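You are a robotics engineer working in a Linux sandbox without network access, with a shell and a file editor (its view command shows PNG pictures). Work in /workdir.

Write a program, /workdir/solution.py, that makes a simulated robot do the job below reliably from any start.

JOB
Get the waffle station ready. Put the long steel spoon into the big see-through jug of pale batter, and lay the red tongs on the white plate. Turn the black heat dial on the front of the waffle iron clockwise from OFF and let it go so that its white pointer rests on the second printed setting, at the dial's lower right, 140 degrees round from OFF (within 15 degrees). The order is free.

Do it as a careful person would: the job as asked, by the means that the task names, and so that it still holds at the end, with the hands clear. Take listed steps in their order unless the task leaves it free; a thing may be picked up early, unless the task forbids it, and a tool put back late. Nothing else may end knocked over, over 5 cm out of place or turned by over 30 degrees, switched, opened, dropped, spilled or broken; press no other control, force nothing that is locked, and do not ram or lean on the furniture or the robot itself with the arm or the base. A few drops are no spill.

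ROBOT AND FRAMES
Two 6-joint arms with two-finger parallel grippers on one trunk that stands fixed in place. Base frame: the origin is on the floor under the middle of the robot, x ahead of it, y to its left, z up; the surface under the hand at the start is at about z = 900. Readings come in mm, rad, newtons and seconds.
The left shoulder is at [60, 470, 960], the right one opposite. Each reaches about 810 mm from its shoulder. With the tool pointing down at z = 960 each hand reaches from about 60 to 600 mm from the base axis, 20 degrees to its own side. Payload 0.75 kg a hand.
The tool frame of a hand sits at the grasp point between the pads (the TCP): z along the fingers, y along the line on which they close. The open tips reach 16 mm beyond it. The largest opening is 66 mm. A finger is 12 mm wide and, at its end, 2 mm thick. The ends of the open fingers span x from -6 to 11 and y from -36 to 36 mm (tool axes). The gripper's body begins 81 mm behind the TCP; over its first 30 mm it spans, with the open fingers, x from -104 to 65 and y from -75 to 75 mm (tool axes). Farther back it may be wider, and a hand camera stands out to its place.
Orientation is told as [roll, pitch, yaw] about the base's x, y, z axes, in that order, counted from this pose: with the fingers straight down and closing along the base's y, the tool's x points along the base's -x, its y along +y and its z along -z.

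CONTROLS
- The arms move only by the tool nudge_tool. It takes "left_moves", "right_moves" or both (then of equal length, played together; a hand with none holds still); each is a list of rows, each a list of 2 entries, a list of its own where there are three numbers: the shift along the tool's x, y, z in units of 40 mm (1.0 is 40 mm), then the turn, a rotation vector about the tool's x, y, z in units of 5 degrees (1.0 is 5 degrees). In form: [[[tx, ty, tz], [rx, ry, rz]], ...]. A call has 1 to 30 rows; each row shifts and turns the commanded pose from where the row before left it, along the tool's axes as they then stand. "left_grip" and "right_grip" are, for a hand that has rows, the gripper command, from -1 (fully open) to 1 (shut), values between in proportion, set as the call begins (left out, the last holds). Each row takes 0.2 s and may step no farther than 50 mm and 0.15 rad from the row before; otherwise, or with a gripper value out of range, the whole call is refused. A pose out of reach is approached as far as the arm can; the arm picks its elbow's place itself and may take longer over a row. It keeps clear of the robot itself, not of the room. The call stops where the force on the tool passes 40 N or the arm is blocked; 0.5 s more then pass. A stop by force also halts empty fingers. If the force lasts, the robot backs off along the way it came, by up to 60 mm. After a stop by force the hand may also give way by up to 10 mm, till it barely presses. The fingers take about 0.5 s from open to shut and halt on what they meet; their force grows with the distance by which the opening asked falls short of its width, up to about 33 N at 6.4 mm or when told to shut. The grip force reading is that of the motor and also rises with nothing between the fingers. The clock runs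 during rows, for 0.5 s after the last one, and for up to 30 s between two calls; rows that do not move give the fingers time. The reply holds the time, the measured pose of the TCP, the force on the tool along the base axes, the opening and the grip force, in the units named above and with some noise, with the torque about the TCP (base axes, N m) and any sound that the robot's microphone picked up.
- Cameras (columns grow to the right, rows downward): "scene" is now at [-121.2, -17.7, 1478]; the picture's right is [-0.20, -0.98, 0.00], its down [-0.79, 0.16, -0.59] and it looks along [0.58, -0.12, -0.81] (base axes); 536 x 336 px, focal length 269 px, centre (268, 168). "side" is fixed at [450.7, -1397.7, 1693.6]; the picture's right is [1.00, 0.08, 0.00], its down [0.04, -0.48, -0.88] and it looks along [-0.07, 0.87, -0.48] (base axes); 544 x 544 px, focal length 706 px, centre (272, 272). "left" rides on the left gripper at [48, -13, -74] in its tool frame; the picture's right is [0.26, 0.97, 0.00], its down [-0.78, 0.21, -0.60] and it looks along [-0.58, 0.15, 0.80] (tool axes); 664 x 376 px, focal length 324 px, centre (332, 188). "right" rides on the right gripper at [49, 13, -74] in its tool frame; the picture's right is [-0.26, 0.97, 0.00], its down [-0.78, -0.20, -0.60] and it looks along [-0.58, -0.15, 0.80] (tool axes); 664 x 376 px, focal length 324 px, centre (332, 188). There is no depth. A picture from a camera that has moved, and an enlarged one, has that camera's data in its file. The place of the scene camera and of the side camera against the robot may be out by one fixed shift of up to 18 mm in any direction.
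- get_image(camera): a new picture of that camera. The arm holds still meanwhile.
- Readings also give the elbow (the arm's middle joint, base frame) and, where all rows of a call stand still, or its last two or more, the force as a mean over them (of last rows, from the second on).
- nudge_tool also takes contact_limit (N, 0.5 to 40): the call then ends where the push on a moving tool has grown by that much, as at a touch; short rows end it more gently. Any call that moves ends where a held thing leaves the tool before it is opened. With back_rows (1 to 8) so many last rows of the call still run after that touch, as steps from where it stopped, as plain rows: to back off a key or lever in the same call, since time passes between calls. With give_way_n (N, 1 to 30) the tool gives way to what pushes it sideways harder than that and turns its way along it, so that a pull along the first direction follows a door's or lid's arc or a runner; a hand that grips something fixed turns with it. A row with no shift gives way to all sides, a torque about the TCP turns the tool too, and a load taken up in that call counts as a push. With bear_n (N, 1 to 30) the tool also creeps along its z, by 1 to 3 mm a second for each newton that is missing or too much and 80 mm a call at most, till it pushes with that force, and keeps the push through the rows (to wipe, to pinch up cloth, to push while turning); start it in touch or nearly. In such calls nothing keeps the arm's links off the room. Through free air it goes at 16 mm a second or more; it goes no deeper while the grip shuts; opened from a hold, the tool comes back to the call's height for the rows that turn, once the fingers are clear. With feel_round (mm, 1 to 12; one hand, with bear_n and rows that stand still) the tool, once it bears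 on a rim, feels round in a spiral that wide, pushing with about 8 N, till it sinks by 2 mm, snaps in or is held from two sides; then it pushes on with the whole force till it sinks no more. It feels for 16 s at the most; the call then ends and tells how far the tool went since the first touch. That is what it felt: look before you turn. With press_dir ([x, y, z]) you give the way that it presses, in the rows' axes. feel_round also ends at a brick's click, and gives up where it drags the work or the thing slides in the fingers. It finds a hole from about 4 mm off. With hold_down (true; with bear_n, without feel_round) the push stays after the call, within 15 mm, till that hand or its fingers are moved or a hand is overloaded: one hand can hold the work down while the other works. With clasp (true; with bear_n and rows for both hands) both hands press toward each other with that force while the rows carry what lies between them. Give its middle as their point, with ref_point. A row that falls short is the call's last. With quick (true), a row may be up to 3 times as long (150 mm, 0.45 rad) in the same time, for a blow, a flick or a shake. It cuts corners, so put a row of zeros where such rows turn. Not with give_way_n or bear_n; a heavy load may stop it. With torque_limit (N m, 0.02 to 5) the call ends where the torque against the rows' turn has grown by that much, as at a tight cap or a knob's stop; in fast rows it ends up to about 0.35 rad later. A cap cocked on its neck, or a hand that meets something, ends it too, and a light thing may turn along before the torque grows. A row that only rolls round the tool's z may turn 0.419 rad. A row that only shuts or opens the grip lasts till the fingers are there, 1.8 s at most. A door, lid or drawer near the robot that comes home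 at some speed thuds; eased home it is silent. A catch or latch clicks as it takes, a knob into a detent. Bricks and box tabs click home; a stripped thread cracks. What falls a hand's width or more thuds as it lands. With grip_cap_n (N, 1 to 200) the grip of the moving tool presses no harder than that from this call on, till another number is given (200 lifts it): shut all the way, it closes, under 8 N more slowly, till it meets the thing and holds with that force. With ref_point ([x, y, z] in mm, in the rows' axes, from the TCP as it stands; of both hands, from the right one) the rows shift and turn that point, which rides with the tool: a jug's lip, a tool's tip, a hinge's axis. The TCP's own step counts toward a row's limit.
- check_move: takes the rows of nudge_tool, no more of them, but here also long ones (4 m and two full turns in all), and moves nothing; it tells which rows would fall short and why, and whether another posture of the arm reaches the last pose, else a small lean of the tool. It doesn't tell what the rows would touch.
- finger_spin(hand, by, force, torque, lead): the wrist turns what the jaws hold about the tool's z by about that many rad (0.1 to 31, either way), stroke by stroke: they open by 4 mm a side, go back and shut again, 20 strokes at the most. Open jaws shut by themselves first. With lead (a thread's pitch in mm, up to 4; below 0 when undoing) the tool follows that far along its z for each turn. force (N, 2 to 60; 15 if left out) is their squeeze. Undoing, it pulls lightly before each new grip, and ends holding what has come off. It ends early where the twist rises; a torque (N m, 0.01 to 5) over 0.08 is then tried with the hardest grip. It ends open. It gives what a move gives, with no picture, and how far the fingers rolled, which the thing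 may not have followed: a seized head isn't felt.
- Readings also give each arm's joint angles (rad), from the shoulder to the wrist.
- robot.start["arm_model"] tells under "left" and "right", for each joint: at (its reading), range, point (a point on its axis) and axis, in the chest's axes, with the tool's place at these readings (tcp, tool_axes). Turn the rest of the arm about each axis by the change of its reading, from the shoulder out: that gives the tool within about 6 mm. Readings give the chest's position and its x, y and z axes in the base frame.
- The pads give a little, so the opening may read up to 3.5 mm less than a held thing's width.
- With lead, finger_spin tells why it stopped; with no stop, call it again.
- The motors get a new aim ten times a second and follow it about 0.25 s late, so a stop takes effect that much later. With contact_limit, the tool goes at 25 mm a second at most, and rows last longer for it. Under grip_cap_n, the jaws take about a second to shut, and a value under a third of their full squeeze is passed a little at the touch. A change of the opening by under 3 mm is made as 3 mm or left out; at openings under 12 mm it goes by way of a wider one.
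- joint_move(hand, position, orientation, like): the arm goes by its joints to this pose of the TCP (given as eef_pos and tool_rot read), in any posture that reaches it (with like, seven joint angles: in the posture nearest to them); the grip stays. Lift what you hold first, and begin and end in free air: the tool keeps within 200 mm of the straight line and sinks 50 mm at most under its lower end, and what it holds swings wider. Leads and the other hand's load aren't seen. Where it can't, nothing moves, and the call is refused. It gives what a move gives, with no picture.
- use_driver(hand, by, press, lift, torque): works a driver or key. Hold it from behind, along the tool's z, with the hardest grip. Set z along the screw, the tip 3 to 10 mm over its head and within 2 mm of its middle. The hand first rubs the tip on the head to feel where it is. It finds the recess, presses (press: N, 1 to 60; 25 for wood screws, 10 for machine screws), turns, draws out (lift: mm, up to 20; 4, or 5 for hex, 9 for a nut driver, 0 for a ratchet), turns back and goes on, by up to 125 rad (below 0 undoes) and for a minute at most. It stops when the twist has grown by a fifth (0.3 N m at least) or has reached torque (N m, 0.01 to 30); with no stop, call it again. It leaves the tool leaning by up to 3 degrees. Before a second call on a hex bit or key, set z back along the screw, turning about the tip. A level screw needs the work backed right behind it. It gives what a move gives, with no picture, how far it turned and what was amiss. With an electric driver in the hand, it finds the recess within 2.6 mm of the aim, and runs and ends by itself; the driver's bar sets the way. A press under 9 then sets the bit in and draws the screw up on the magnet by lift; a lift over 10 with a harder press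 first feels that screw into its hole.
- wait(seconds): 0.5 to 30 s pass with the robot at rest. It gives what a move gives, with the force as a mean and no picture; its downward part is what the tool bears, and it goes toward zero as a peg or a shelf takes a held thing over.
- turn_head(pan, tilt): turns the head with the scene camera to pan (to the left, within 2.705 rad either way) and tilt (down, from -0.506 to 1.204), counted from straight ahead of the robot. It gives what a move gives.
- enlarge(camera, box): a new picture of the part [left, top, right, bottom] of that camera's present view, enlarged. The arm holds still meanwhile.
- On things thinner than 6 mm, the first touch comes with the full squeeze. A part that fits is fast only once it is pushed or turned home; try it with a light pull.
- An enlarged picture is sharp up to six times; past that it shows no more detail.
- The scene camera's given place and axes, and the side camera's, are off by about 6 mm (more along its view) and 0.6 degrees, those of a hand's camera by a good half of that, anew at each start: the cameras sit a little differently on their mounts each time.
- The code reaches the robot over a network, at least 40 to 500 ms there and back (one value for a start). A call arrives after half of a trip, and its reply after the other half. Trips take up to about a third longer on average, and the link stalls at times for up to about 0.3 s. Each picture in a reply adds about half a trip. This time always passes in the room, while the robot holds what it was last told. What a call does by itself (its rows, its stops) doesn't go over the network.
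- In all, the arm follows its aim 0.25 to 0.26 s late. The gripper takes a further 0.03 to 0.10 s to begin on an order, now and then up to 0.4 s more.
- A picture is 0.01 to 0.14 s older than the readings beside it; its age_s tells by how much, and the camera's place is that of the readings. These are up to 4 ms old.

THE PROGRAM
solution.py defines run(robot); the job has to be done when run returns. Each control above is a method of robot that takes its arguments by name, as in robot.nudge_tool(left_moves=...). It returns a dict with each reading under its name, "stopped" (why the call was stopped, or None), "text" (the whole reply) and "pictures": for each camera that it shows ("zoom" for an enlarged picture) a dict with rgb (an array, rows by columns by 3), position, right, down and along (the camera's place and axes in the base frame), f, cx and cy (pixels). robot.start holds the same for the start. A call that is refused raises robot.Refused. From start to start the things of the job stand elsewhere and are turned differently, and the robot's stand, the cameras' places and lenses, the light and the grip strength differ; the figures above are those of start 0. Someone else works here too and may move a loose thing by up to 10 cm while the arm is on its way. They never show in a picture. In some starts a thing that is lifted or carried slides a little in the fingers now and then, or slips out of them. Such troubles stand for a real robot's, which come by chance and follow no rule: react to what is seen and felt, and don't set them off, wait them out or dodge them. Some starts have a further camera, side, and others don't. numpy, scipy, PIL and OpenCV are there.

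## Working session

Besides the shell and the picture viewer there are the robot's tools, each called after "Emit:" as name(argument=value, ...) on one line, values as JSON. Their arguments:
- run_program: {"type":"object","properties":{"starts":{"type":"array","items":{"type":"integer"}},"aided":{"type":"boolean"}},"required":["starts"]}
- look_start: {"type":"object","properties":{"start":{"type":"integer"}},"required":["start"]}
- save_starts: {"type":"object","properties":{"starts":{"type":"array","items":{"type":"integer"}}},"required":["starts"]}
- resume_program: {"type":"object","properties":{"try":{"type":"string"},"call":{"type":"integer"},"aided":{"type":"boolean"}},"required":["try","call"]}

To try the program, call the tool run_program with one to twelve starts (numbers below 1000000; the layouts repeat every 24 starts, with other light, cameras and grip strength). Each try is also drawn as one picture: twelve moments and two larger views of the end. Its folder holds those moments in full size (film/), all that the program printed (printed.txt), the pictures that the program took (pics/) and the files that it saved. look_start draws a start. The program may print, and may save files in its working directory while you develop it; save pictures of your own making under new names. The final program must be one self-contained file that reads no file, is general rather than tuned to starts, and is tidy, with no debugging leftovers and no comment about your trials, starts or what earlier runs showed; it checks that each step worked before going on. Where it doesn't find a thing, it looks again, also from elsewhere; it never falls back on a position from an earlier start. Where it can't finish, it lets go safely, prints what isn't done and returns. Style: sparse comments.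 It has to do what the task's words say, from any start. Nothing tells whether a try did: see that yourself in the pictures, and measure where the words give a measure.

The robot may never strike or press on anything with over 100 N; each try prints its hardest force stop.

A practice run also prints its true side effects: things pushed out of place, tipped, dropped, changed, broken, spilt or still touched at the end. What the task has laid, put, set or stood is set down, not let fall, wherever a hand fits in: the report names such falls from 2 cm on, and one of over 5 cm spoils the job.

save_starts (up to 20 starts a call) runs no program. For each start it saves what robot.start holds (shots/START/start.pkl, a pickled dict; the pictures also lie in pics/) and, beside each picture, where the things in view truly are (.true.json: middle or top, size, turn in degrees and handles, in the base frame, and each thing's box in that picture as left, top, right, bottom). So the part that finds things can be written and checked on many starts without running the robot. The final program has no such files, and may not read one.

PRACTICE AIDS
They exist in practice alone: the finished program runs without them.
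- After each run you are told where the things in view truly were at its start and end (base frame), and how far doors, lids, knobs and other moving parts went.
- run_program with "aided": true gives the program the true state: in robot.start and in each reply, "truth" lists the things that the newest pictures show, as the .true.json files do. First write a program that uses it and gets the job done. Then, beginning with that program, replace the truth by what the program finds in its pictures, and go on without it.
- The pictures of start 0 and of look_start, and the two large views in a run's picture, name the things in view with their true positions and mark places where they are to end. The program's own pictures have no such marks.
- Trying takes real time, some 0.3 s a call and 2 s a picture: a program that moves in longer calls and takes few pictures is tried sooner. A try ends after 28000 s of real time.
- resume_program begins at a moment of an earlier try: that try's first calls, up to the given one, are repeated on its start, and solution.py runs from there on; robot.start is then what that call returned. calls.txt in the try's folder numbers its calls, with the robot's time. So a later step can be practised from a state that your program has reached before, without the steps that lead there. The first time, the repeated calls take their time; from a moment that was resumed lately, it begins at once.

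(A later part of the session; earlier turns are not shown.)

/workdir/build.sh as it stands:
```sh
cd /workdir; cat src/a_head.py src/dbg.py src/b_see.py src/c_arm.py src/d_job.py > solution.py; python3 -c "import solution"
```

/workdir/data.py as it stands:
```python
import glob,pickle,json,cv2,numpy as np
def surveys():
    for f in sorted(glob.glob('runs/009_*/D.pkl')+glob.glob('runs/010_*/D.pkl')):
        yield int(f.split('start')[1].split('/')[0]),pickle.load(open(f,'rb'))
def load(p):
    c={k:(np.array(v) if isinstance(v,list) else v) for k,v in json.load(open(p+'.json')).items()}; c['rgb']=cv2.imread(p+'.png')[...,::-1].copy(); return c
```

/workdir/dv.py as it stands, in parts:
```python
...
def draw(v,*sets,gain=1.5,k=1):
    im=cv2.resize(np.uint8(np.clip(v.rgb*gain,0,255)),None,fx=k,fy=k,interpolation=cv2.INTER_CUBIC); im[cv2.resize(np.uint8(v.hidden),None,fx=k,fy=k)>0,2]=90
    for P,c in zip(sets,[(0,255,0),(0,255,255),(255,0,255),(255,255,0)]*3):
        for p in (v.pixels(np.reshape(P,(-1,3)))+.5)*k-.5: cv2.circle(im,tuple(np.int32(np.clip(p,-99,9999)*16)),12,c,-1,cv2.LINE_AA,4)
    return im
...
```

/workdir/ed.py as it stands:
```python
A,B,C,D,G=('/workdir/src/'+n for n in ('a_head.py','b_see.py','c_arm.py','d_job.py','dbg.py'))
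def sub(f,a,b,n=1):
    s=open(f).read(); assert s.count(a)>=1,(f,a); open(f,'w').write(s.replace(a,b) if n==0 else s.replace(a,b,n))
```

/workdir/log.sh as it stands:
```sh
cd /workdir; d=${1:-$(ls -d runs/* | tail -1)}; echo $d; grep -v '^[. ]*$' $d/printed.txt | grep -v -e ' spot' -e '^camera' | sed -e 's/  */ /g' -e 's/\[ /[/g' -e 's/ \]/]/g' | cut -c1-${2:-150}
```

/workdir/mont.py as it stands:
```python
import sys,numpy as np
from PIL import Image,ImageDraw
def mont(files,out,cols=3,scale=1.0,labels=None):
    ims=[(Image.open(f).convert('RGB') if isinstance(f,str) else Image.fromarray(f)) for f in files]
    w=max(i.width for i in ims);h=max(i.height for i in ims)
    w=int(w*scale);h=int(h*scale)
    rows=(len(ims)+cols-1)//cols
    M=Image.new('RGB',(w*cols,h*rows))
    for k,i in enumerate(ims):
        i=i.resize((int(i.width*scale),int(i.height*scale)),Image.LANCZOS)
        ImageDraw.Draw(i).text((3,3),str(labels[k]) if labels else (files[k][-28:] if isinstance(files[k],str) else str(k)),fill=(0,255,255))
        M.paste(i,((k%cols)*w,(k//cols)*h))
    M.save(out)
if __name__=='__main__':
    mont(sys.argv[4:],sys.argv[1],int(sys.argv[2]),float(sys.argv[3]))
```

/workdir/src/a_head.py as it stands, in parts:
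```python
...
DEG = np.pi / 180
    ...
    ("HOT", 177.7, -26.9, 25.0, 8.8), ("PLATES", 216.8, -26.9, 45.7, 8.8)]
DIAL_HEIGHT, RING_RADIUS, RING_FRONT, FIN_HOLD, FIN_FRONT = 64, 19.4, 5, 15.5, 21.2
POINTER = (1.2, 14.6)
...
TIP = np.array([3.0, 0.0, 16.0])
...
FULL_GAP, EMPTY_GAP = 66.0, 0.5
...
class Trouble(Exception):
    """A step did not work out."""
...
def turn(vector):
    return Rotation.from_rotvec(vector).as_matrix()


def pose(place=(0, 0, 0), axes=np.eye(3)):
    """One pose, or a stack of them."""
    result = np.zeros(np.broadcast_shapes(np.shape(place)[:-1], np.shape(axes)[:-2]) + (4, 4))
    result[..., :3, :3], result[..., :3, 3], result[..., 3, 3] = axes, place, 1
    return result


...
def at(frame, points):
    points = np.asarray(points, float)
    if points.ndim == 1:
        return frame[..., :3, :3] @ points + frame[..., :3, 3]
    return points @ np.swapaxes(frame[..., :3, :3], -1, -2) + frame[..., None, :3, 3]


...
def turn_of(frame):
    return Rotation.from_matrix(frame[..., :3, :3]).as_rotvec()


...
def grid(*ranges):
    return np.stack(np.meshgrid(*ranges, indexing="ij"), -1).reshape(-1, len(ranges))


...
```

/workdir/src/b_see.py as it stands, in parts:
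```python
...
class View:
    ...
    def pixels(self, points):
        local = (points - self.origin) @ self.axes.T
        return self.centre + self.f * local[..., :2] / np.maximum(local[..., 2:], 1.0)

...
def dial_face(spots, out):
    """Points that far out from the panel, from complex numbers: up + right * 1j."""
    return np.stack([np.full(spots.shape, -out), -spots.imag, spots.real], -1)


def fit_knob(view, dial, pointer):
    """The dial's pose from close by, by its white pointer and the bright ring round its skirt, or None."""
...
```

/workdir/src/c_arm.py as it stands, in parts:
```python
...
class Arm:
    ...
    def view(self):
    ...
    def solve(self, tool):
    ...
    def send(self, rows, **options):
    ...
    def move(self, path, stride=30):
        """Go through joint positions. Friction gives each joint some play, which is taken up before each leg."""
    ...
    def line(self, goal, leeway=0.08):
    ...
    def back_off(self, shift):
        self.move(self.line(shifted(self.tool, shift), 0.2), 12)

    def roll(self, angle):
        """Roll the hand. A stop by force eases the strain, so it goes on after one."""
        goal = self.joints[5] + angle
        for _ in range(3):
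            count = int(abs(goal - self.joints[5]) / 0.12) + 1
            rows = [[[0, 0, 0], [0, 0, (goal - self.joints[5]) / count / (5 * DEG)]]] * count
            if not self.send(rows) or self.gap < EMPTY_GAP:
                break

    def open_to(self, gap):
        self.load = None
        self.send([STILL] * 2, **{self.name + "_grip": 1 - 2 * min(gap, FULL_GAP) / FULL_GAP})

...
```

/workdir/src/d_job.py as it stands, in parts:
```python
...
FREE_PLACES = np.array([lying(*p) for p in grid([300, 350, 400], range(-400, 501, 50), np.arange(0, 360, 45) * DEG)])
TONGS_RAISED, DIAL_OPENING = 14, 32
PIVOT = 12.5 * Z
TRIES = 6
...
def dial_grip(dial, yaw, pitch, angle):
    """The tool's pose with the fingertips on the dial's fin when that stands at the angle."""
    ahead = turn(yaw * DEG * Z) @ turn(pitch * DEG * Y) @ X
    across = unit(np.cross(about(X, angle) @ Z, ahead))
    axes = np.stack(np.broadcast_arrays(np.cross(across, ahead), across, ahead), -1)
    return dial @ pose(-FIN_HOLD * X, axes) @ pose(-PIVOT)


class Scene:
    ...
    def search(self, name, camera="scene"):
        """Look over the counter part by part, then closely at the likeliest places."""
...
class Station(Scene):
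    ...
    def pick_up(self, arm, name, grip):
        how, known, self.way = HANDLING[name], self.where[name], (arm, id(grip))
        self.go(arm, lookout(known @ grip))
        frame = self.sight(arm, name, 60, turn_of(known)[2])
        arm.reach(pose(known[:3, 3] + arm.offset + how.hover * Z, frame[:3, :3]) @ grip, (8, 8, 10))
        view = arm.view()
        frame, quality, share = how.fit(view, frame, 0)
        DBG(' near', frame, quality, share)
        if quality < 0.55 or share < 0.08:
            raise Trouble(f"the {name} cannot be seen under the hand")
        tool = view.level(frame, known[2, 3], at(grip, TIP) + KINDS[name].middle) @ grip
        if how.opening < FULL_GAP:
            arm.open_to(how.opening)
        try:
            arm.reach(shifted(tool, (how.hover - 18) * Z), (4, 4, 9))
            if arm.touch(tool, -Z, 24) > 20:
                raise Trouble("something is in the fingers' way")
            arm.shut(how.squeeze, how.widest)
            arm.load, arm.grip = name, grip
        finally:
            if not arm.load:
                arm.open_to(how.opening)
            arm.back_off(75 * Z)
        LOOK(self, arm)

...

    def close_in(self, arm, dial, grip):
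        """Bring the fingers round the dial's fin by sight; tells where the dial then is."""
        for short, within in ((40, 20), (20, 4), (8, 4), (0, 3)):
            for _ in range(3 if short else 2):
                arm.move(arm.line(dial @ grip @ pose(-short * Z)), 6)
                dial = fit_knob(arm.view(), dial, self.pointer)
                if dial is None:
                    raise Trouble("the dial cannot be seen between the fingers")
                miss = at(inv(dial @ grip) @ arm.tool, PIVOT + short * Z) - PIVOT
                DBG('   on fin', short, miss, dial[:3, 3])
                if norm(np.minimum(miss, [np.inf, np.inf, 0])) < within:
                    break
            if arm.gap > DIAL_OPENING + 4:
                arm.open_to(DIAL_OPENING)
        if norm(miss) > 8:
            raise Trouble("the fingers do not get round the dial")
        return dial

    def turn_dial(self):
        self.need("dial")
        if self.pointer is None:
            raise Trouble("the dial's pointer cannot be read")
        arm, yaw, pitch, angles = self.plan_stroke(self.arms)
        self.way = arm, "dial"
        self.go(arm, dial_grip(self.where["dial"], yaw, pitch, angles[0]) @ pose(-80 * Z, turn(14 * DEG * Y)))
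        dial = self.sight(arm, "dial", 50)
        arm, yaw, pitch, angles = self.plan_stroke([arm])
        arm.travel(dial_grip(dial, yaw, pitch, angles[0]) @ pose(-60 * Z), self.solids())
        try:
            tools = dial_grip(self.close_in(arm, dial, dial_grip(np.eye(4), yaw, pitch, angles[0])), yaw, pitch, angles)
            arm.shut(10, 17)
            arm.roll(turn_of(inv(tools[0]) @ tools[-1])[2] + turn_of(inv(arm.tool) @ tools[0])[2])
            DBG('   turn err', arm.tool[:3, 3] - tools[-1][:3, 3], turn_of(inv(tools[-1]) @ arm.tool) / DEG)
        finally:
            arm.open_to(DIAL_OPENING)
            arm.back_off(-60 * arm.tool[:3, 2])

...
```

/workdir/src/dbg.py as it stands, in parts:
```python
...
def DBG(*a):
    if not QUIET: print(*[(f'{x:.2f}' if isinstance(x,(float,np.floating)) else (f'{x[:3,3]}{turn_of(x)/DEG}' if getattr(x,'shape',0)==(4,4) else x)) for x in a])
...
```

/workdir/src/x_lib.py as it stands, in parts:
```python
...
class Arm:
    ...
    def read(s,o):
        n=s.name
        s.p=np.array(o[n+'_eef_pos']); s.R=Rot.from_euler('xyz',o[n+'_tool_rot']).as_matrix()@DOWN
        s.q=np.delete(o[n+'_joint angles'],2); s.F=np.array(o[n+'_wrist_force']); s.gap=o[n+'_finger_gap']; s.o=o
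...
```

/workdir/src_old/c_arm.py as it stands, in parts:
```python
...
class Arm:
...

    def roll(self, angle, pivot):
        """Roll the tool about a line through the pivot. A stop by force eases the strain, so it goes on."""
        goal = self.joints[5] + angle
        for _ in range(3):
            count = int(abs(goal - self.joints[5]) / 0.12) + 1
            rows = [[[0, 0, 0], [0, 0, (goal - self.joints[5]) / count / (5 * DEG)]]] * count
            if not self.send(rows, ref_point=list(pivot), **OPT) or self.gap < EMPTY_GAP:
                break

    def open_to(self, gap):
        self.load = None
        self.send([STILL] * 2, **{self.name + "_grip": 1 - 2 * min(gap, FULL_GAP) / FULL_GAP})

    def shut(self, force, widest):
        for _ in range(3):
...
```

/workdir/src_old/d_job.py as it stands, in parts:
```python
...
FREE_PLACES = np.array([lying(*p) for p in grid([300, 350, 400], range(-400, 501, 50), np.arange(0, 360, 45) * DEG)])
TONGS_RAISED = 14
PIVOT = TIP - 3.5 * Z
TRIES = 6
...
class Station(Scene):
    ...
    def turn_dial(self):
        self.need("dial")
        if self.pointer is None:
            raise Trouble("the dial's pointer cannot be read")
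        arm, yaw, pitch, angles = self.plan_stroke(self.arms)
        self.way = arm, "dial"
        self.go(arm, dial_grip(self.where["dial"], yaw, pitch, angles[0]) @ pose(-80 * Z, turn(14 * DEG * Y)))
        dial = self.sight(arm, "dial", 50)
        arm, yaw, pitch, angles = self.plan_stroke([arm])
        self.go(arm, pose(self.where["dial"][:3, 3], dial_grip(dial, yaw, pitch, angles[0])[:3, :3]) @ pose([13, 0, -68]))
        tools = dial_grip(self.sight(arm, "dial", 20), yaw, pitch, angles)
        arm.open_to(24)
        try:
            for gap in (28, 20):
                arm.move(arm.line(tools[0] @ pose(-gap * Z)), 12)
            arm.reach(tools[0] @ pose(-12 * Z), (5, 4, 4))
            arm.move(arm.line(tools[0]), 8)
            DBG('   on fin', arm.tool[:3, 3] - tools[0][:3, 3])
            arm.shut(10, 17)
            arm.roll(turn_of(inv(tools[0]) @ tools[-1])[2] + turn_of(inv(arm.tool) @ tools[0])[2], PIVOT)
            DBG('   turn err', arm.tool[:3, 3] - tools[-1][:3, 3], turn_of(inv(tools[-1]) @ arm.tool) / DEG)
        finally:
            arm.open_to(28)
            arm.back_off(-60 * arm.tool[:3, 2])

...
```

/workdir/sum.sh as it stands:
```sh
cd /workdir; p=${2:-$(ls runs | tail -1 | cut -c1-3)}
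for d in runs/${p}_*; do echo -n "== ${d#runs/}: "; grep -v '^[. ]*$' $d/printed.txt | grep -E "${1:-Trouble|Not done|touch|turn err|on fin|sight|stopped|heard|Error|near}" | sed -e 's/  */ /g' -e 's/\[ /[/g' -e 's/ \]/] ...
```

Emit:
run_program(starts=[17,1,19,8], aided=true)

```text
start 17: the program ran to its end; ended at 236 s after 143 calls; force stops 1, the hardest at 40 N; side effects: none; picture: runs/026_start17/film.png
truly, at the start (base frame, mm): spoon middle [339.0, 196.0, 909.0], turned -4.0 degrees; batter jug middle [570.0, 252.0, 973.0], turned -129.0 degrees; tongs middle [342.0, 2.0, 915.0], turned -172.0 degrees; side plate middle [348.0, -241.0, 910.0], turned 11.0 degrees; waffle heat dial middle [532.0, -69.0, 964.0], turned to 0.0 degrees (shut 0.0, open 210.0); blender speed dial middle [650.0, 621.0, 1066.0], turned to 0.0 degrees (shut 0.0, open 120.0); pulse key middle [655.0, 691.0, 1059.0], slid to -0.0 (shut 0.0, open 2.0)
truly, at the end (base frame, mm): spoon middle [339.0, 196.0, 909.0], turned -4.0 degrees; batter jug middle [570.0, 252.0, 973.0], turned -129.0 degrees; tongs middle [331.0, -229.0, 932.0], turned 90.0 degrees; side plate middle [348.0, -241.0, 910.0], turned 12.0 degrees; waffle heat dial middle [532.0, -69.0, 964.0], turned to 143.6 degrees (shut 0.0, open 210.0); blender speed dial middle [650.0, 621.0, 1066.0], turned to 0.0 degrees (shut 0.0, open 120.0)
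truly, parts that move: waffle heat dial turns from 0 (shut) to 210 (open) degrees: 0 at the start, 0 to 143.6 on the way, 143.6 at the end; blender speed dial turns from 0 (shut) to 120 (open) degrees: 0 at the start, 0 to 0 on the way, 0 at the end; pulse key slides from 0 (shut) to 2 (open) mm: -0 at the start, -0 to -0 on the way, -0 at the end; top counter unit drawer slides from 0 (shut) to 475 (open) mm: 0 at the start, 0 to 0 on the way, 0 at the end; second counter unit drawer slides from 0 (shut) to 475 (open) mm: 0 at the start, 0 to 0 on the way, 0 at the end; waffle iron lid turns from 0 (shut) to 86 (open) degrees: -0 at the start, -0 to -0 on the way, -0 at the end
                                                                                                                                                                                                                                                                                                                                                                                                                                                                                                                                                                                                                                                                                                                                                                                                                                                                                                                                                                                                                                                                                                                                                                                                                                                                                                                                                                                                                                                                                                                                                                                                                                                                                                                                                                               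                                                                                                                                                                                                                                                                                                                                                                                                                                                                                                                                                                                                                                                                                                                                                                                                                   .

start 1: the program ran to its end; ended at 322 s after 194 calls; force stops 1, the hardest at 40 N; side effects: none; picture: runs/026_start1/film.png
truly, at the start (base frame, mm): spoon middle [390.0, 195.0, 909.0], turned 66.0 degrees; batter jug middle [592.0, 273.0, 973.0], turned 17.0 degrees; tongs middle [300.0, -151.0, 915.0], turned -123.0 degrees; side plate middle [361.0, -463.0, 910.0], turned -11.0 degrees; waffle heat dial middle [532.0, 31.0, 964.0], turned to 0.0 degrees (shut 0.0, open 210.0); blender speed dial middle [650.0, 721.0, 1066.0], turned to 0.0 degrees (shut 0.0, open 120.0)
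truly, at the end (base frame, mm): spoon middle [390.0, 195.0, 909.0], turned 66.0 degrees; batter jug middle [592.0, 273.0, 973.0], turned 17.0 degrees; tongs middle [354.0, -488.0, 932.0], turned -179.0 degrees; side plate middle [361.0, -463.0, 910.0], turned -11.0 degrees; waffle heat dial middle [532.0, 31.0, 964.0], turned to 172.5 degrees (shut 0.0, open 210.0)
truly, parts that move: waffle heat dial turns from 0 (shut) to 210 (open) degrees: 0 at the start, 0 to 172.5 on the way, 172.5 at the end; blender speed dial turns from 0 (shut) to 120 (open) degrees: 0 at the start, 0 to 0 on the way, 0 at the end; top counter unit drawer slides from 0 (shut) to 475 (open) mm: 0 at the start, 0 to 0 on the way, 0 at the end; second counter unit drawer slides from 0 (shut) to 475 (open) mm: 0 at the start, 0 to 0 on the way, 0 at the end; waffle iron lid turns from 0 (shut) to 86 (open) degrees: -0 at the start, -0 to -0 on the way, -0 at the end
                                                                                                                                                                                                                                                                                                                                                                                                                                                                                                                                                                                                                                                                                                                                                                                                                                                                                                                                                                                                                                                                                                                                                                                                                                                                                                                                                                                                                                                                                               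                                                                                                                                                                                                                                                                                                                                                                                                                                                                                                                                                                                                                                                                                                                                                                                                                                                                                                                                                                                                                                                                                                   .

start 19: the program ran to its end; ended at 248 s after 173 calls; force stops 2, the hardest at 40 N; side effects: none; picture: runs/026_start19/film.png
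truly, at the start (base frame, mm): spoon middle [337.0, 185.0, 909.0], turned 89.0 degrees; batter jug middle [577.0, 313.0, 973.0], turned 50.0 degrees; tongs middle [431.0, -113.0, 915.0], turned -82.0 degrees; side plate middle [313.0, -396.0, 910.0], turned 164.0 degrees; waffle heat dial middle [532.0, -69.0, 964.0], turned to 0.0 degrees (shut 0.0, open 210.0); blender speed dial middle [650.0, 621.0, 1066.0], turned to 0.0 degrees (shut 0.0, open 120.0); pulse key middle [655.0, 691.0, 1059.0], slid to -0.0 (shut 0.0, open 2.0)
truly, at the end (base frame, mm): spoon middle [337.0, 185.0, 909.0], turned 89.0 degrees; batter jug middle [577.0, 313.0, 973.0], turned 50.0 degrees; tongs middle [329.0, -388.0, 932.0], turned -77.0 degrees; side plate middle [313.0, -396.0, 910.0], turned 164.0 degrees; waffle heat dial middle [532.0, -69.0, 964.0], turned to 135.3 degrees (shut 0.0, open 210.0); blender speed dial middle [650.0, 621.0, 1066.0], turned to 0.0 degrees (shut 0.0, open 120.0)
truly, parts that move: waffle heat dial turns from 0 (shut) to 210 (open) degrees: 0 at the start, 0 to 154.1 on the way, 135.3 at the end; blender speed dial turns from 0 (shut) to 120 (open) degrees: 0 at the start, 0 to 0 on the way, 0 at the end; pulse key slides from 0 (shut) to 2 (open) mm: -0 at the start, -0 to -0 on the way, -0 at the end; top counter unit drawer slides from 0 (shut) to 475 (open) mm: 0 at the start, 0 to 0 on the way, 0 at the end; waffle iron lid turns from 0 (shut) to 86 (open) degrees: -0 at the start, -0 to -0 on the way, -0 at the end; second counter unit drawer slides from 0 (shut) to 475 (open) mm: 0 at the start, 0 to 0 on the way, 0 at the end
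                                                                                                                                                                                                                                                                                                                                                                                                                                                                                                                                                                                                                                                                                                                                                                                                                                                                                                                                                                                                                                                                                                                                                                                                                                                                                                                                                                                                                                                                                                                                                                                                                                                                                                                                                                                                                                                                                                                                                                                                                                                                                                                                                                                                                                                                                                                                                                                                                                                                                                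                                                                                                  .

start 8: the program ran to its end; ended at 289 s after 189 calls; force stops 1, the hardest at 40 N; side effects: none; picture: runs/026_start8/film.png
truly, at the start (base frame, mm): spoon middle [326.0, 217.0, 909.0], turned 89.0 degrees; batter jug middle [593.0, 244.0, 973.0], turned -175.0 degrees; tongs middle [363.0, -196.0, 915.0], turned -124.0 degrees; side plate middle [362.0, -484.0, 910.0], turned -22.0 degrees; waffle heat dial middle [582.0, -19.0, 964.0], turned to 0.0 degrees (shut 0.0, open 210.0)
truly, at the end (base frame, mm): spoon middle [326.0, 217.0, 909.0], turned 89.0 degrees; batter jug middle [593.0, 244.0, 973.0], turned -175.0 degrees; tongs middle [377.0, -499.0, 932.0], turned -134.0 degrees; side plate middle [363.0, -483.0, 910.0], turned -22.0 degrees; waffle heat dial middle [582.0, -19.0, 964.0], turned to 46.3 degrees (shut 0.0, open 210.0)
truly, parts that move: waffle heat dial turns from 0 (shut) to 210 (open) degrees: 0 at the start, 0 to 66.3 on the way, 46.3 at the end; top counter unit drawer slides from 0 (shut) to 475 (open) mm: 0 at the start, 0 to 0 on the way, 0 at the end; second counter unit drawer slides from 0 (shut) to 475 (open) mm: 0 at the start, 0 to 0 on the way, 0 at the end; waffle iron lid turns from 0 (shut) to 86 (open) degrees: -0 at the start, -0 to -0 on the way, -0 at the end; third counter unit drawer slides from 0 (shut) to 475 (open) mm: 0 at the start, 0 to 0 on the way, 0 at the end
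                                                                                                                                                                                                                                                                                                                                                                                                                                                                                                                                                                                                                                                                                                                                                                                                                                                                                                                                                                                                                                                                                                                                                                                                                                                                                                                                                                                                                                                                                                                                                                                                                                                                                                                                                                                                                                                                                                                                                                                                                                                                                                                                                                                                                                                                                                                                                                                                                                                                                                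                                                                                                  .
```

```bash
cd /workdir && bash sum.sh "Trouble|Not done|touch|turn err|on fin|knob|stroke|plan|stopped|heard|Error|force|sight dial" | sed 's/\(on fin [0-9]* \[[^]]*\]\) \[[^]]*\]/\1/g' | cut -c1-3000
```

```text
== 026_start1:  plan tongs right 1 0.96 1.00; T-4.2; T-1.4; stroke 0.58 left 0 29 [1.5 140.]; dial 0.64; stroke 0.58 left 0 29 [1.5 140.]; knob 0.62 0.85 0.40; on fin 40 [5.3 -6.8 -2.]; knob 0.28 0.87 0.41; on fin 20 [7.1 0.8 0.6]; knob 0.39 0.86 0.35; on fin 20 [3.1 0.8 0.6]; knob 0.28 0.88 0.40; on fin 8 [0.4 2.4 0.5]; knob 0.15 0.87 0.41; on fin 0 [-0.8 0.4 1.]; turn err [-2.2 -3.5 -3.8] [0.2 -0.4 -0.3]; stroke 0.63 left 0 24 [334.9 320.]; dial 0.45; stroke 0.63 left 0 24 [334.9 320.]; knob 0.59 0.83 0.42; on fin 40 [3.9 -2. -5.6]; knob 0.49 0.77 0.36; on fin 20 [2.1 4.3 0.3]; knob 0.51 0.72 0.33; on fin 20 [-1.3 0.4 0.9]; knob 0.43 0.80 0.38; on fin 8 [1.2 3.1 1.2]; knob 0.31 0.81 0.41; on fin 0 [1.6 -1.2 -4.7]; knob 0.26 0.78 0.38; on fin 0 [3. -3. -1.8]; turn err [-0.8 -3.7 -1.2] [-0.1 0.2 0.1]; stroke 0.63 left 0 24 [339. 320.]; dial 0.55; stroke 0.63 left 0 24 [339. 320.]; knob 0.55 0.84 0.37; on fin 40 [6.8 -0.3 -2.5]; knob 0.42 0.78 0.37; on fin 20 [3.7 4.6 0.1]; knob 0.43 0.77 0.36; on fin 20 [1.9 1.2 -1.5]; knob 0.29 0.81 0.40; on fin 8 [-0.4 2.3 2.6]; knob 0.27 0.81 0.41; on fin 0 [1.5 0.4 -5.1]; knob 0.19 0.72 0.34; on fin 0 [2.6 -1.8 0.5]; turn err [0.9 -4.4 -3.2] [0. 0.7 -0.1]; stroke 0.66 left 0 24 [329.2 320.]; dial 0.45; stroke 0.66 left 0 24 [329.2 320.]; knob 0.61 0.82 0.40; on fin 40 [3.4 -1.8 -5.1]; knob 0.51 0.73 0.34; on fin 20 [1.3 4.4 2.2]; knob 0.48 0.74 0.37; on fin 20 [1.1 2.8 1.6]; knob 0.45 0.75 0.36; on fin 8 [-1.6 1.5 0.1]; knob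 0.35 0.76 0.38; on fin 0 [1. -2.4 -5.]; knob 0.25 0.54 0.27; on fin 0 [3.7 -4.3 -3.4]; turn err [-1.4 -4.8 -1.3] [0.1 0.2 0.4]; stroke 0.64 left 0 24 [334.1 320.]; dial 0.45; stroke 0.64 left 0 24 [334.1 320.]; knob 0.61 0.81 0.39; on fin 40 [4.5 -1.9 -5.6]; knob 0.49 0.76 0.35; on fin 20 [1.1 2.9 0.7]; knob 0.43 0.77 0.38; on fin 8 [-0.9 2.3 -0.4]; knob 0.19 0.26 0.22;Trouble: the dial cannot be seen between the fingers; stroke 0.46 right 10 24 [352.5 320.]; dial 0.64; stroke 0.56 right 5 24 [352.5 320.]; knob 0.63 0.85 0.41; on fin 40 [-0.4 -3.4 1.6]; knob 0.40 0.81 0.40; on fin 20 [-0.3 0.1 -3.9]; knob 0.24 0.81 0.41; on fin 8 [0.8 -0.5 -0.2]; #182 t305.1 r 3 {} [515.8 32.1 972.7] F [-1. 1. 0.] gap 32.50 1.00 stopped in row 3 (right hand): the force on the tool passed its limit 172.50 stops so far: 1, the hard;Trouble: the right arm was stopped: stopped in row 3 (right hand): the force on the tool passed its limit at 40 N (the readings are from after the stop); the commanded po;Not done: dial on its second setting;
== 026_start17:  plan tongs right 3 0.82 0.85; T-2.8; T-1.8; stroke 0.06 right -20 34 [180. 320.]; dial 0.45; stroke 0.06 right -20 34 [180. 320.]; knob 0.31 0.82 0.36; on fin 40 [-7.9 3. 2.9]; knob 0.24 0.74 0.38; on fin 20 [-0.9 0.1 -0.4]; knob 0.23 0.70 0.36; on fin 8 [-1.7 -0.5 -1.]; knob 0.21 0.66 0.35; on fin 0 [-1. -2.6 -5.8]; knob 0.11 0.68 0.21; on fin 0 [-6.2 -4.2 5.4];Trouble: the fingers do not get round the dial; stroke -0.14 right -20 34 [180.8 320.]; dial 0.45; stroke -0.14 right -20 34 [180.8 320.]; knob 0.30 0.81 0.36; on fin 40 [-8.2 1.6 3.4]; knob 0.27 0.74 0.37; on fin 20 [0.2 -1.1 -1.1]; knob 0.25 0.71 0.37; on fin 8 [-3. 0.4 -0.3]; knob 0.08 0.70 0.23;Trouble: the dial cannot be seen between the fingers; stroke -0.16 left -30 34 [0.4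 140.]; dial 0.55; stroke -0.16 left -30 34 [0.4 140.]; knob 0.71 0.77 0.39; on fin 40 [4.2 -0.5 -1.6]; knob 0.47 0.72 0.31; on fin 20 [0.8 -0.7 -0.3]; knob 0.41 0.65 0.36; on fin 8 [0.5 -1.4 -1.7]; #106 t174.3 l 3 {} [515.3 -57.8 967.2] F [10. -17. 2.] gap 32.00 0.10 stopped in row 3 (left hand): the force on the tool passed its limit a 0.20 stops so far: 1, the ha;Trouble: the left arm was stopped: stopped in row 3 (left hand): the force on the tool passed its limit at 40 N (the readings are from after the stop); the commanded pose; stroke -0.34 right -20 34 [180. 320.]; dial 0.45; stroke -0.34 right -20 34 [180. 320.]; knob 0.31 0.79 0.37; on fin 40 [-7.5 0.2 2.2]; knob 0.27 0.74 0.37; on fin 20 [-2.9 1.1 -0.1]; knob 0.24 0.69 0.37; on fin 8 [-1.6 0.6 0.5]; knob 0.21 0.68 0.34; on fin 0 [-2.1 -2.8 -5.6]; knob 0.22 0.74 0.36; on fin 0 [-5. -3.8 -2.8]; turn err [0.6 2.7 4.8] [0.6 -1.4 -0.];
== 026_start19:  plan tongs right 2 0.32 0.32; plan tongs left 8 0.65 0.65; T1.6; #26 t36.1 l 5 {} [409.3 -81. 1004.7] F [-22. 30. -11.] gap 11.60 32.70 stopped in row 3 (left hand): the force on the tool passed its limit a 0.00 stops so far: 1, the h;Trouble: the left arm was stopped: stopped in row 3 (left hand): the force on the tool passed its limit at 40 N (the readings are from after the stop); the commanded pose; #27 t37.8 l 8 {} [397.1 -85.2 1008.5] F [-19. 28. -12.] gap 11.60 33.50 stopped in row 5 (left hand): the force on the tool passed its limit a 0.00 stops so far: 2, the ;Trouble: the left arm was stopped: stopped in row 5 (left hand): the force on the tool passed its limit at 40 N (the readings are from after the stop); the commanded pose; T-4.1; plan tongs right 0 0.96 1.00; T-2.9; T-1.9; stroke 0.40 left -15 29 [-1.1 140.]; dial 0.73; stroke 0.33 left -20 29 [-1.1 140.];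 knob 0.63 0.81 0.42; on fin 40 [3.1 2.2 0.4]; knob 0.29 0.83 0.38; on fin 20 [0.2 0.7 1.1]; knob 0.27 0.86 0.38; on fin 8 [-0.2 0.7 1.9]; knob 0.24 0.88 0.39; on fin 0 [1.1 -2.3 -2.8]; knob 0.31 0.89 0.40; on fin 0 [0.9 -3.4 -1.8]; turn err [-2.2 -3.8 -4.8] [-0. -0.6 -0.2]; stroke 0.65 right 0 24 [329.6 320.]; dial 0.73; stroke 0.65 right 0 24 [329.6 320.]; knob 0.51 0.79 0.38; on fin 40 [-6.2 1.9 -0.7]; knob 0.36 0.77 0.38; on fin 20 [0.5 -0.4 -0.8]; knob 0.29 0.77 0.40; on fin 8 [0.8 -0.9 -1.6]; knob 0.07 0.23 0.33;Trouble: the dial cannot be seen between the fingers; stroke 0.49 left -10 24 [310.5 320.]; dial 0.55; stroke 0.44 left -10 24 [310.5 320.]; knob 0.48 0.77 0.41; on fin 40 [-1.9 3.7 1.5]; knob 0.45 0.73 0.41; on fin 20 [-1.9 3.9 0.7]; knob 0.43 0.71 0.39; on fin 20 [-0.7 1.1 1.3]; knob 0.43 0.70 0.40; on fin 8 [0.2 -0.1 -0.6]; knob 0.28 0.56 0.25; on fin 0 [4.5 -2.3 -5.5]; knob 0.02 0.38 0.22;Trouble: the dial cannot be seen between the fingers; stroke 0.44 right 0 24 [334.1 320.]; dial 0.91; stroke 0.44 right 0 24 [334.1 320.]; knob 0.52 0.82 0.39; on fin 40 [-5.4 1.4 -0.7]; knob 0.40 0.78 0.38; on fin 20 [-1.2 0.7 -0.3]; knob 0.34 0.80 0.39; on fin 8 [-2.8 0.9 5.1]; knob 0.23 0.83 0.41; on fin 0 [3.7 1.2 -4.6]; knob 0.05 0.46 0.26;Trouble: the dial cannot be seen between the fingers;
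== 026_start8:  plan tongs right 1 0.95 1.00; T-3.2; T-5.9; stroke 0.47 left -10 29 [-0.4 140.]; dial 0.64; stroke 0.33 left -20 29 [-0.4 140.]; knob 0.61 0.80 0.43; on fin 40 [2.4 -0.3 0.9]; knob 0.35 0.78 0.39; on fin 20 [1.1 0.1 -0.8]; knob 0.23 0.87 0.39; on fin 8 [-0.1 0.8 1.7]; #60 t84.3 l 3 {} [561.2 -13.9 975.5] F [3. -5. 2.] gap 32.60 1.90 stopped in row 3 (left hand): the force on the tool passed its limit a 0.00 stops so far: 1, the hardes;Trouble: the left arm was stopped: stopped in row 3 (left hand): the force on the tool passed its limit at 40 N (the readings are from after the stop); the commanded pose; stroke 0.33 right 0 24 [0. 49.]; dial 0.73; stroke 0.30 right 5 24 [0. 49.]; knob 0.63 0.84 0.39; on fin 40 [-2.9 1.7 3.9]; knob 0.29 0.85 0.40; on fin 20 [0.2 -0. 3.9]; knob 0.30 0.87 0.38; on fin 8 [0.6 0.1 -4.1]; knob 0.29 0.88 0.39; on fin 8 [-0. 0.5 0.5]; knob 0.27 0.87 0.39; on fin 0 [-0.1 0.1 0.2]; turn err [1.7 0.2 -0.7] [0. -0.2 -0.5]; stroke 0.37 right 5 29 [213.4 320.]; dial 0.36; stroke 0.37 right 5 29 [213.4 320.]; knob 0.45 0.80 0.37; on fin 40 [-4.8 -0.5 1.9]; knob 0.44 0.75 0.38; on fin 20 [-1.2 -0.7 -2.]; knob 0.25 0.75 0.39; on fin 8 [0. 0.6 -1.4]; knob 0.09 0.66 0.37;Trouble: the dial cannot be seen between the fingers; stroke 0.27 left -10 29 [26.6 140.]; dial 0.45; stroke 0.13 left -20 29 [26.6 140.]; knob 0.60 0.73 0.38; on fin 40 [-0.1 -0.1 2.6]; knob 0.51 0.61 0.35; on fin 20 [2.1 -2. -0.7]; knob 0.50 0.52 0.35; on fin 8 [0.5 0.7 -0.6]; knob 0.41 -0.08 0.30;Trouble: the dial cannot be seen between the fingers; stroke 0.33 right 0 24 [243.4 320.]; dial 0.36; stroke 0.30 right 0 24 [243.4 320.]; knob 0.64 0.81 0.41; on fin 40 [-4.5 -1.3 2.5]; knob 0.54 0.78 0.41; on fin 20 [0.3 1.3 -1.5]; knob 0.40 0.81 0.40; on fin 8 [-1. 0. 0.1]; knob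 0.17 0.86 0.39; on fin 0 [-4.6 -0.3 -2.2]; knob 0.12 0.83 0.37; on fin 0 [-0. -1.8 -7.1];Trouble: the fingers found no proper hold; stroke 0.13 right 0 24 [238.1 320.]; dial 0.36; stroke 0.11 right 0 24 [238.1 320.]; knob 0.65 0.82 0.42; on fin 40 [-1.2 -1.3 3.]; knob 0.53 0.76 0.41; on fin 20 [-0.7 2.1 -1.3]; knob 0.42 0.76 0.41; on fin 8 [-0.8 0.8 -0.2]; knob -0.00 0.71 0.28;Trouble: the dial cannot be seen between the fingers;Not done: dial on its second setting;
```

```bash
cd /workdir && bash log.sh runs/026_start1 130 | awk '/stroke/{c++} c>=2 && c<=6' | grep -v -e knob -e travel -e shaft -e stroke| head -62 | sed 's/{.*cap_n.*}/shut/; s/{._grip.*}/open/; s/{} //'; ls runs/026_start1/pics | grep left.png | tr '\n' ' '
```

```text
 #47 t76.6 l 3 [462.3 46.1 986.7] F [1. -4. 6.] gap 66.00 0.10 0.00
 #48 t78.6 l 6 [480.9 45.3 974.5] F [-11. 19. -1.] gap 66.00 0.00 0.00
 on fin 40 [5.3 -6.8 -2.] [544.1 54. 946.7]
 #50 t80.5 l 2 open [482.5 44.2 976.7] F [-2. 3. 4.] gap 32.00 0.10 0.00
 #51 t82.3 l 5 [499.9 53.3 963.] F [-10. 14. 2.] gap 32.00 0.00 0.00
 on fin 20 [7.1 0.8 0.6] [545.6 53.9 949.3]
 #53 t84.2 l 3 [502.2 53.3 966.2] F [-11. 17. -1.] gap 32.00 0.10 0.00
 on fin 20 [3.1 0.8 0.6] [545.6 53.7 949.3]
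 #55 t86.2 l 3 [512.6 54.4 963.2] F [-13. 17. 1.] gap 32.00 0.00 0.00
 on fin 8 [0.4 2.4 0.5] [544.8 53. 950.8]
 #57 t88.1 l 3 [519.6 52.2 960.1] F [-14. 18. -0.] gap 32.00 0.00 0.00
 on fin 0 [-0.8 0.4 1.] [544.1 52.6 951.6]
 #59 t91.8 l 6 shut [520.8 51.6 960.5] F [-7. 10. 3.] gap 8.10 14.50 2.30
 #60 t96.6 l 20 [516.2 48.3 956.2] F [-6. 2. 3.] gap 10.90 8.50 140.60
 turn err [-2.2 -3.5 -3.8] [0.2 -0.4 -0.3]
 #61 t98.0 l 2 open [514.4 47.8 953.6] F [-10. 4. 1.] gap 30.40 0.00 155.00
 #62 t100.7 l 9 [470.2 50.9 992.4] F [12. -19. -2.] gap 32.00 0.10 155.90
 #63 t107.6 l 30 [239.1 562. 1173.9] F [2. -0. -8.] gap 32.00 0.00 155.90
 #64 t109.0 l 2 open [238.6 561.4 1174.8] F [2. -1. -9.] gap 66.00 0.10 155.90
pointer 154.88 [-0.5 0.4] 1.05
 #70 t119.6 l 27 [435.8 47.6 997.7] F [-8. 15. -1.] gap 66.00 0.00 155.90
 sight dial 0.45 [542.4 56. 943.9][-2. 4.6 3.4] [2.7 6.9 -20.1]
 #72 t122.0 l 3 [461. 53.6 976.7] F [-8. 18. -0.] gap 66.00 0.10 155.90
 #73 t123.8 l 5 [480.6 53.1 971.6] F [-11. 17. 0.] gap 66.00 0.00 155.90
 on fin 40 [3.9 -2. -5.6] [548. 59.8 944.6]
 #75 t127.5 l 2 open [482.3 51.6 972.6] F [-3. 2. 3.] gap 30.90 0.20 155.90
 #76 t129.5 l 6 [503.2 59.5 961.5] F [-12. 15. 1.] gap 30.90 0.10 155.90
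 on fin 20 [2.1 4.3 0.3] [548.8 59. 948.1]
 #78 t131.2 l 2 [505. 57.4 965.2] F [-11. 18. 1.] gap 30.90 0.00 155.90
 on fin 20 [-1.3 0.4 0.9] [547.7 58.5 948.]
 #80 t133.2 l 3 [513.8 57.9 958.] F [-12. 17. 1.] gap 30.90 0.20 155.90
 on fin 8 [1.2 3.1 1.2] [547.4 57.5 949.7]
 #82 t135.2 l 3 [520.1 55.4 957.8] F [-16. 20. 1.] gap 30.40 0.00 158.10
 on fin 0 [1.6 -1.2 -4.7] [550.9 58.7 949.]
 #84 t136.9 l 2 [520.6 53.5 956.6] F [-17. 15. 2.] gap 30.40 0.10 162.90
 on fin 0 [3. -3. -1.8] [548.9 59. 949.5]
 #86 t140.8 l 6 shut [522.2 54.2 955.8] F [-11. 8. 4.] gap 9.90 9.90 155.20
 #87 t142.7 l 3 [521.7 53.9 955.5] F [-12. 10. 4.] gap 10.90 11.40 140.70
 turn err [-0.8 -3.7 -1.2] [-0.1 0.2 0.1]
 #88 t144.1 l 2 open [519. 52.3 951.5] F [-13. 7. 3.] gap 30.40 0.10 158.10
 #89 t146.7 l 9 [470.8 52.3 982.9] F [11. -18. -4.] gap 31.70 0.10 158.20
 #90 t153.1 l 27 [240.7 564. 1177.2] F [2. -0. -8.] gap 31.70 0.00 158.20
 #91 t154.5 l 2 open [239.8 564.1 1178.2] F [1. -2. -9.] gap 65.80 0.00 158.20
pointer 159.00 [-0.4 0.6] 1.05
 #97 t165.0 l 26 [434.6 45.6 998.9] F [-9. 16. -0.] gap 65.80 0.00 158.20
 sight dial 0.55 [541.7 55.1 943.6][-1.9 4.1 3.7] [1.9 6. -20.4]
 #99 t167.5 l 3 [460.3 50.2 975.4] F [-8. 17. -1.] gap 65.80 0.10 158.20
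 #100 t169.3 l 5 [481.1 52.7 966.7] F [-11. 17. 1.] gap 65.80 0.00 158.20
 on fin 40 [6.8 -0.3 -2.5] [547.5 59.5 944.8]
 #102 t173.0 l 2 open [482.6 51.7 967.8] F [-4. 8. 2.] gap 30.90 0.00 158.20
 #103 t174.8 l 5 [502.5 58.6 960.] F [-12. 16. 2.] gap 30.90 0.00 158.20
 on fin 20 [3.7 4.6 0.1] [549. 58.7 948.1]
 #105 t176.5 l 2 [503.9 57.1 963.] F [-10. 17. 1.] gap 30.90 0.10 158.20
 on fin 20 [1.9 1.2 -1.5] [550.3 59.4 947.8]
 #107 t178.6 l 4 [516.7 58. 958.9] F [-12. 17. 1.] gap 30.90 0.10 158.20
 on fin 8 [-0.4 2.3 2.6] [548.3 57.6 949.9]
 #109 t180.4 l 2 [520.3 56.2 957.2] F [-14. 17. 0.] gap 30.70 0.10 158.20
 on fin 0 [1.5 0.4 -5.1] [552. 58.3 949.1]
 #111 t182.1 l 2 [520.8 54.4 955.2] F [-18. 20. 2.] gap 30.40 0.00 166.40
 on fin 0 [2.6 -1.8 0.5] [547.4 58.6 949.8]
 #113 t186.2 l 6 shut [522.1 53.6 953.6] F [-17. 19. 1.] gap 9.60 12.50 158.40
 #114 t188.1 l 3 [521.9 52.7 953.6] F [-13. 11. 2.] gap 10.90 10.90 140.40
000_left.png 060_left.png 063_left.png 067_left.png 069_left.png 072_left.png 074_left.png 091_left.png 094_left.png 098_left.png 100_left.png 102_left.png 105_left.png 107_left.png 123_left.png 126_left.png 130_left.png 132_left.png 134_left.png 136_left.png 138_left.png 154_left.png 157_left.png 160_left.png 163_left.png 165_left.png 167_left.png 169_left.png 184_left.png 187_left.png 191_left.png 193_left.png 195_left.png 
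```

```bash
cd /workdir && cat > t25.py <<'E'
from dv import *
import re
S.QUIET=True
for d in sorted(glob.glob('runs/026*')):
    o=[]
    for l in open(d+'/printed.txt'):
        m=re.search(r'stroke \S+ (\w+) (\S+) (\S+) \[ *(\S+)',l)
        if m: y,p,a=map(float,m.groups()[1:])
        m=re.search(r'on fin 0 \[([^\]]*)\]',l)
        if m:
            T=dial_grip(np.eye(4),y,p,a*DEG)@pose(np.array(m.group(1).split(),float))
            o.append((round(a),round(-at(T,grid([-2,8],[-16,16],[16]))[:,0].max(),1)))
    print(d,*[f'{a}:{b}' for a,b in o])
out=pickle.load(open('near.pkl','rb')); ims=[]
for k in (24,31,23):
    p,v,t,F,far,now=out[k]; K=fit_knob(v,F,now*DEG)
    a=np.exp(1j*np.arange(0,360,10)*DEG); u=np.exp(1j*now*DEG); k=5
    e=lambda o: at(K,dial_face(np.r_[np.linspace(-13,13,8)+4.5j,np.linspace(-13,13,8)-4.5j,17.5]*u,o))
    im=draw(v,e(8),e(12),e(21.2),k=k,gain=3.5); c=(v.pixels(at(F,-10*X))*k).astype(int)
    ims.append(np.pad(im,((300,300),(300,300),(0,0)))[c[1]+20:c[1]+580,c[0]+20:c[0]+580])
cv2.imwrite('v/k.png',np.hstack(ims)[...,::-1])
E
python3 t25.py
```

```text
runs/026_start1 2:10.0 335:13.3 335:10.8 339:14.3 339:9.3 329:12.4 329:11.5
runs/026_start17 180:7.3 180:0.7 180:7.6 180:6.6
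runs/026_start19 -1:10.0 -1:9.4 310:14.1 334:14.3
runs/026_start8 0:9.9 243:7.7 243:10.9
```

View /workdir/v/k.png

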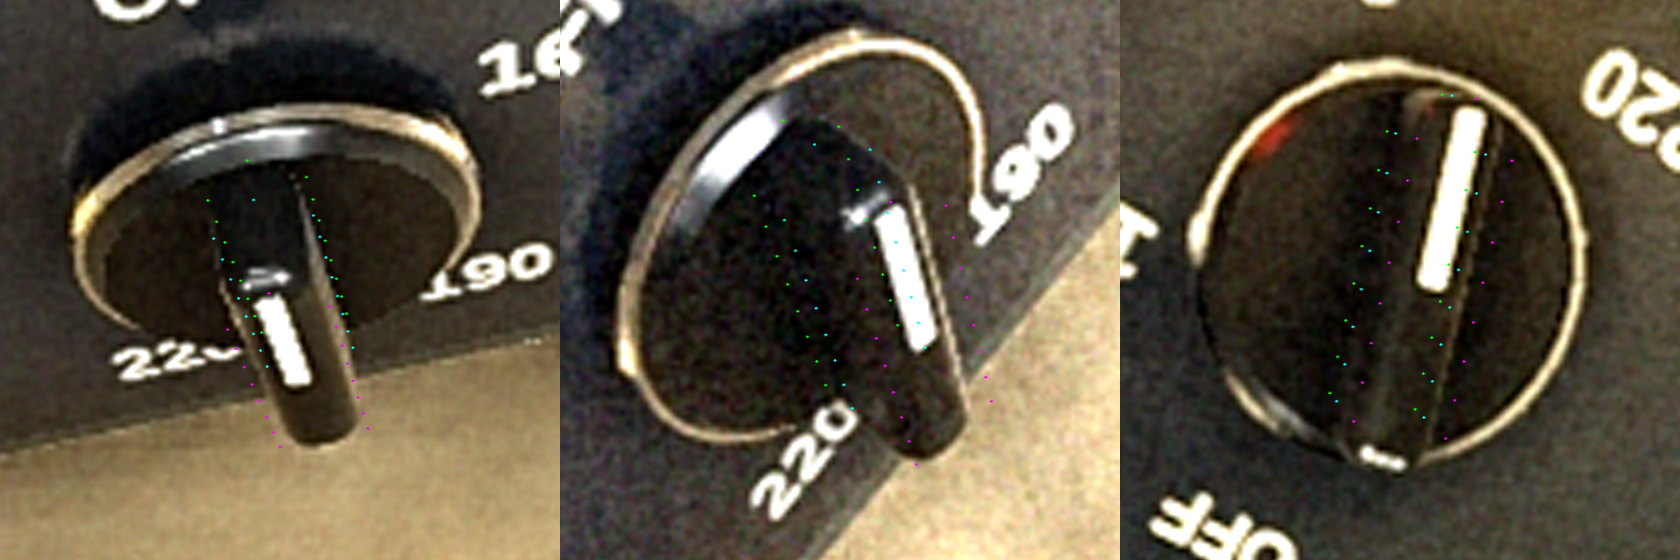

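```bash
cd /workdir && python3 - <<'E'
from ed import *
sub(A,"64, 19.4, 5, 15.5, 21.2","64, 19.4, 5, 17.3, 21.2")
s=open(C).read()
i=s.index('    def roll('); j=s.index("    def open_to")
s=s[:i]+'''    def roll(self, angle, pivot):
        """Roll the tool about a line through the pivot. A stop by force eases the strain, so it goes on."""
        goal = self.joints[5] + angle
        for _ in range(3):
            angle = goal - self.joints[5]
            count = int(abs(angle) / 0.12) + 1
            aim = self.solve(self.tool @ pose(pivot, turn(angle * Z)) @ pose(-pivot))
            if not self.send([[[0, 0, 0], [0, 0, angle / count / (5 * DEG)]]] * count, ref_point=pivot.tolist()):
                self.slack += self.joints - aim
                return
            if self.gap < EMPTY_GAP:
                return

'''+s[j:]
open(C,'w').write(s)
sub(D,"PIVOT = 12.5 * Z","PIVOT = TIP - 3.5 * Z")
sub(D,"turn_of(inv(arm.tool) @ tools[0])[2])","turn_of(inv(arm.tool) @ tools[0])[2], PIVOT)")
s=open(D).read()
i=s.index('    def close_in('); j=s.index("    def turn_dial")
s=s[:i]+'''    def close_in(self, arm, dial, grip):
        """Bring the fingers round the dial's fin by sight; tells where the dial then is."""
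        for short, within, opening in ((40, 20, 32), (22, 4, None), (12, 3.5, 20)):
            for _ in range(3):
                arm.move(arm.line(dial @ grip @ pose(-short * Z)), 6)
                dial = fit_knob(arm.view(), dial, self.pointer)
                if dial is None:
                    raise Trouble("the dial cannot be seen between the fingers")
                miss = at(inv(dial @ grip) @ arm.tool, PIVOT + short * Z) - PIVOT
                DBG('   on fin', short, miss, dial[:3, 3])
                if norm(miss) < within:
                    break
            if opening:
                arm.open_to(opening)
        arm.move(arm.line(dial @ grip), 5)
        DBG('   on fin', 0, at(inv(dial @ grip) @ arm.tool, PIVOT) - PIVOT, dial[:3, 3])
        return dial

'''+s[j:]
s=s.replace("TONGS_RAISED, DIAL_OPENING = 14, 32\n","TONGS_RAISED = 14\n").replace('''        finally:
            arm.open_to(DIAL_OPENING)
''','''            arm.back_off(-5 * arm.tool[:3, 2])  # else the fingertips drag the dial as they open
        finally:
            arm.open_to(max(arm.gap, 22))
''')
open(D,'w').write(s)
E
bash build.sh; cat > dial.sh <<'E'
cd /workdir; p=${1:-$(ls runs | tail -1 | cut -c1-3)}
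python3 - $p <<'P'
import sys,glob,re
for d in sorted(glob.glob(f'runs/{sys.argv[1]}_*')):
    print('==',d[5:],end=' '); k=0; mn=[9,9]; on=False
    for l in open(d+'/printed.txt'):
        l=re.sub(r' +',' ',l).strip().replace('[ ','[').replace(' ]',']')
        if l.startswith('stroke'): st=l[7:]; on=True
        if l.startswith('plan'): on=False
        if l.startswith('knob'): mn=[min(a,float(b)) for a,b in zip(mn,l.split()[1:3])]
        if l.startswith('on fin 0'): print('\n  ',st,mn,l[9:l.index(']')+1],'in',now,end=' '); k=5; mn=[9,9]
        if l.startswith('turn err'): print('e'+l[9:l.index(']')+1],end=' ')
        m=re.search(r'gap (\S+) \S+ (.*?)(-?\d+\.\d\d)',l)
        if m:
            now=round(float(m.group(3)))
            if k: print(f'{now}/{float(m.group(1)):.0f}'+('!' if m.group(2) else ''),end=' '); k-=not m.group(2)
        if l.startswith('Trouble') and on or l.startswith('Not done'): print('\n  ',st,l[:70],end=' ')
    print()
P
E
```

```text
(no output)
```

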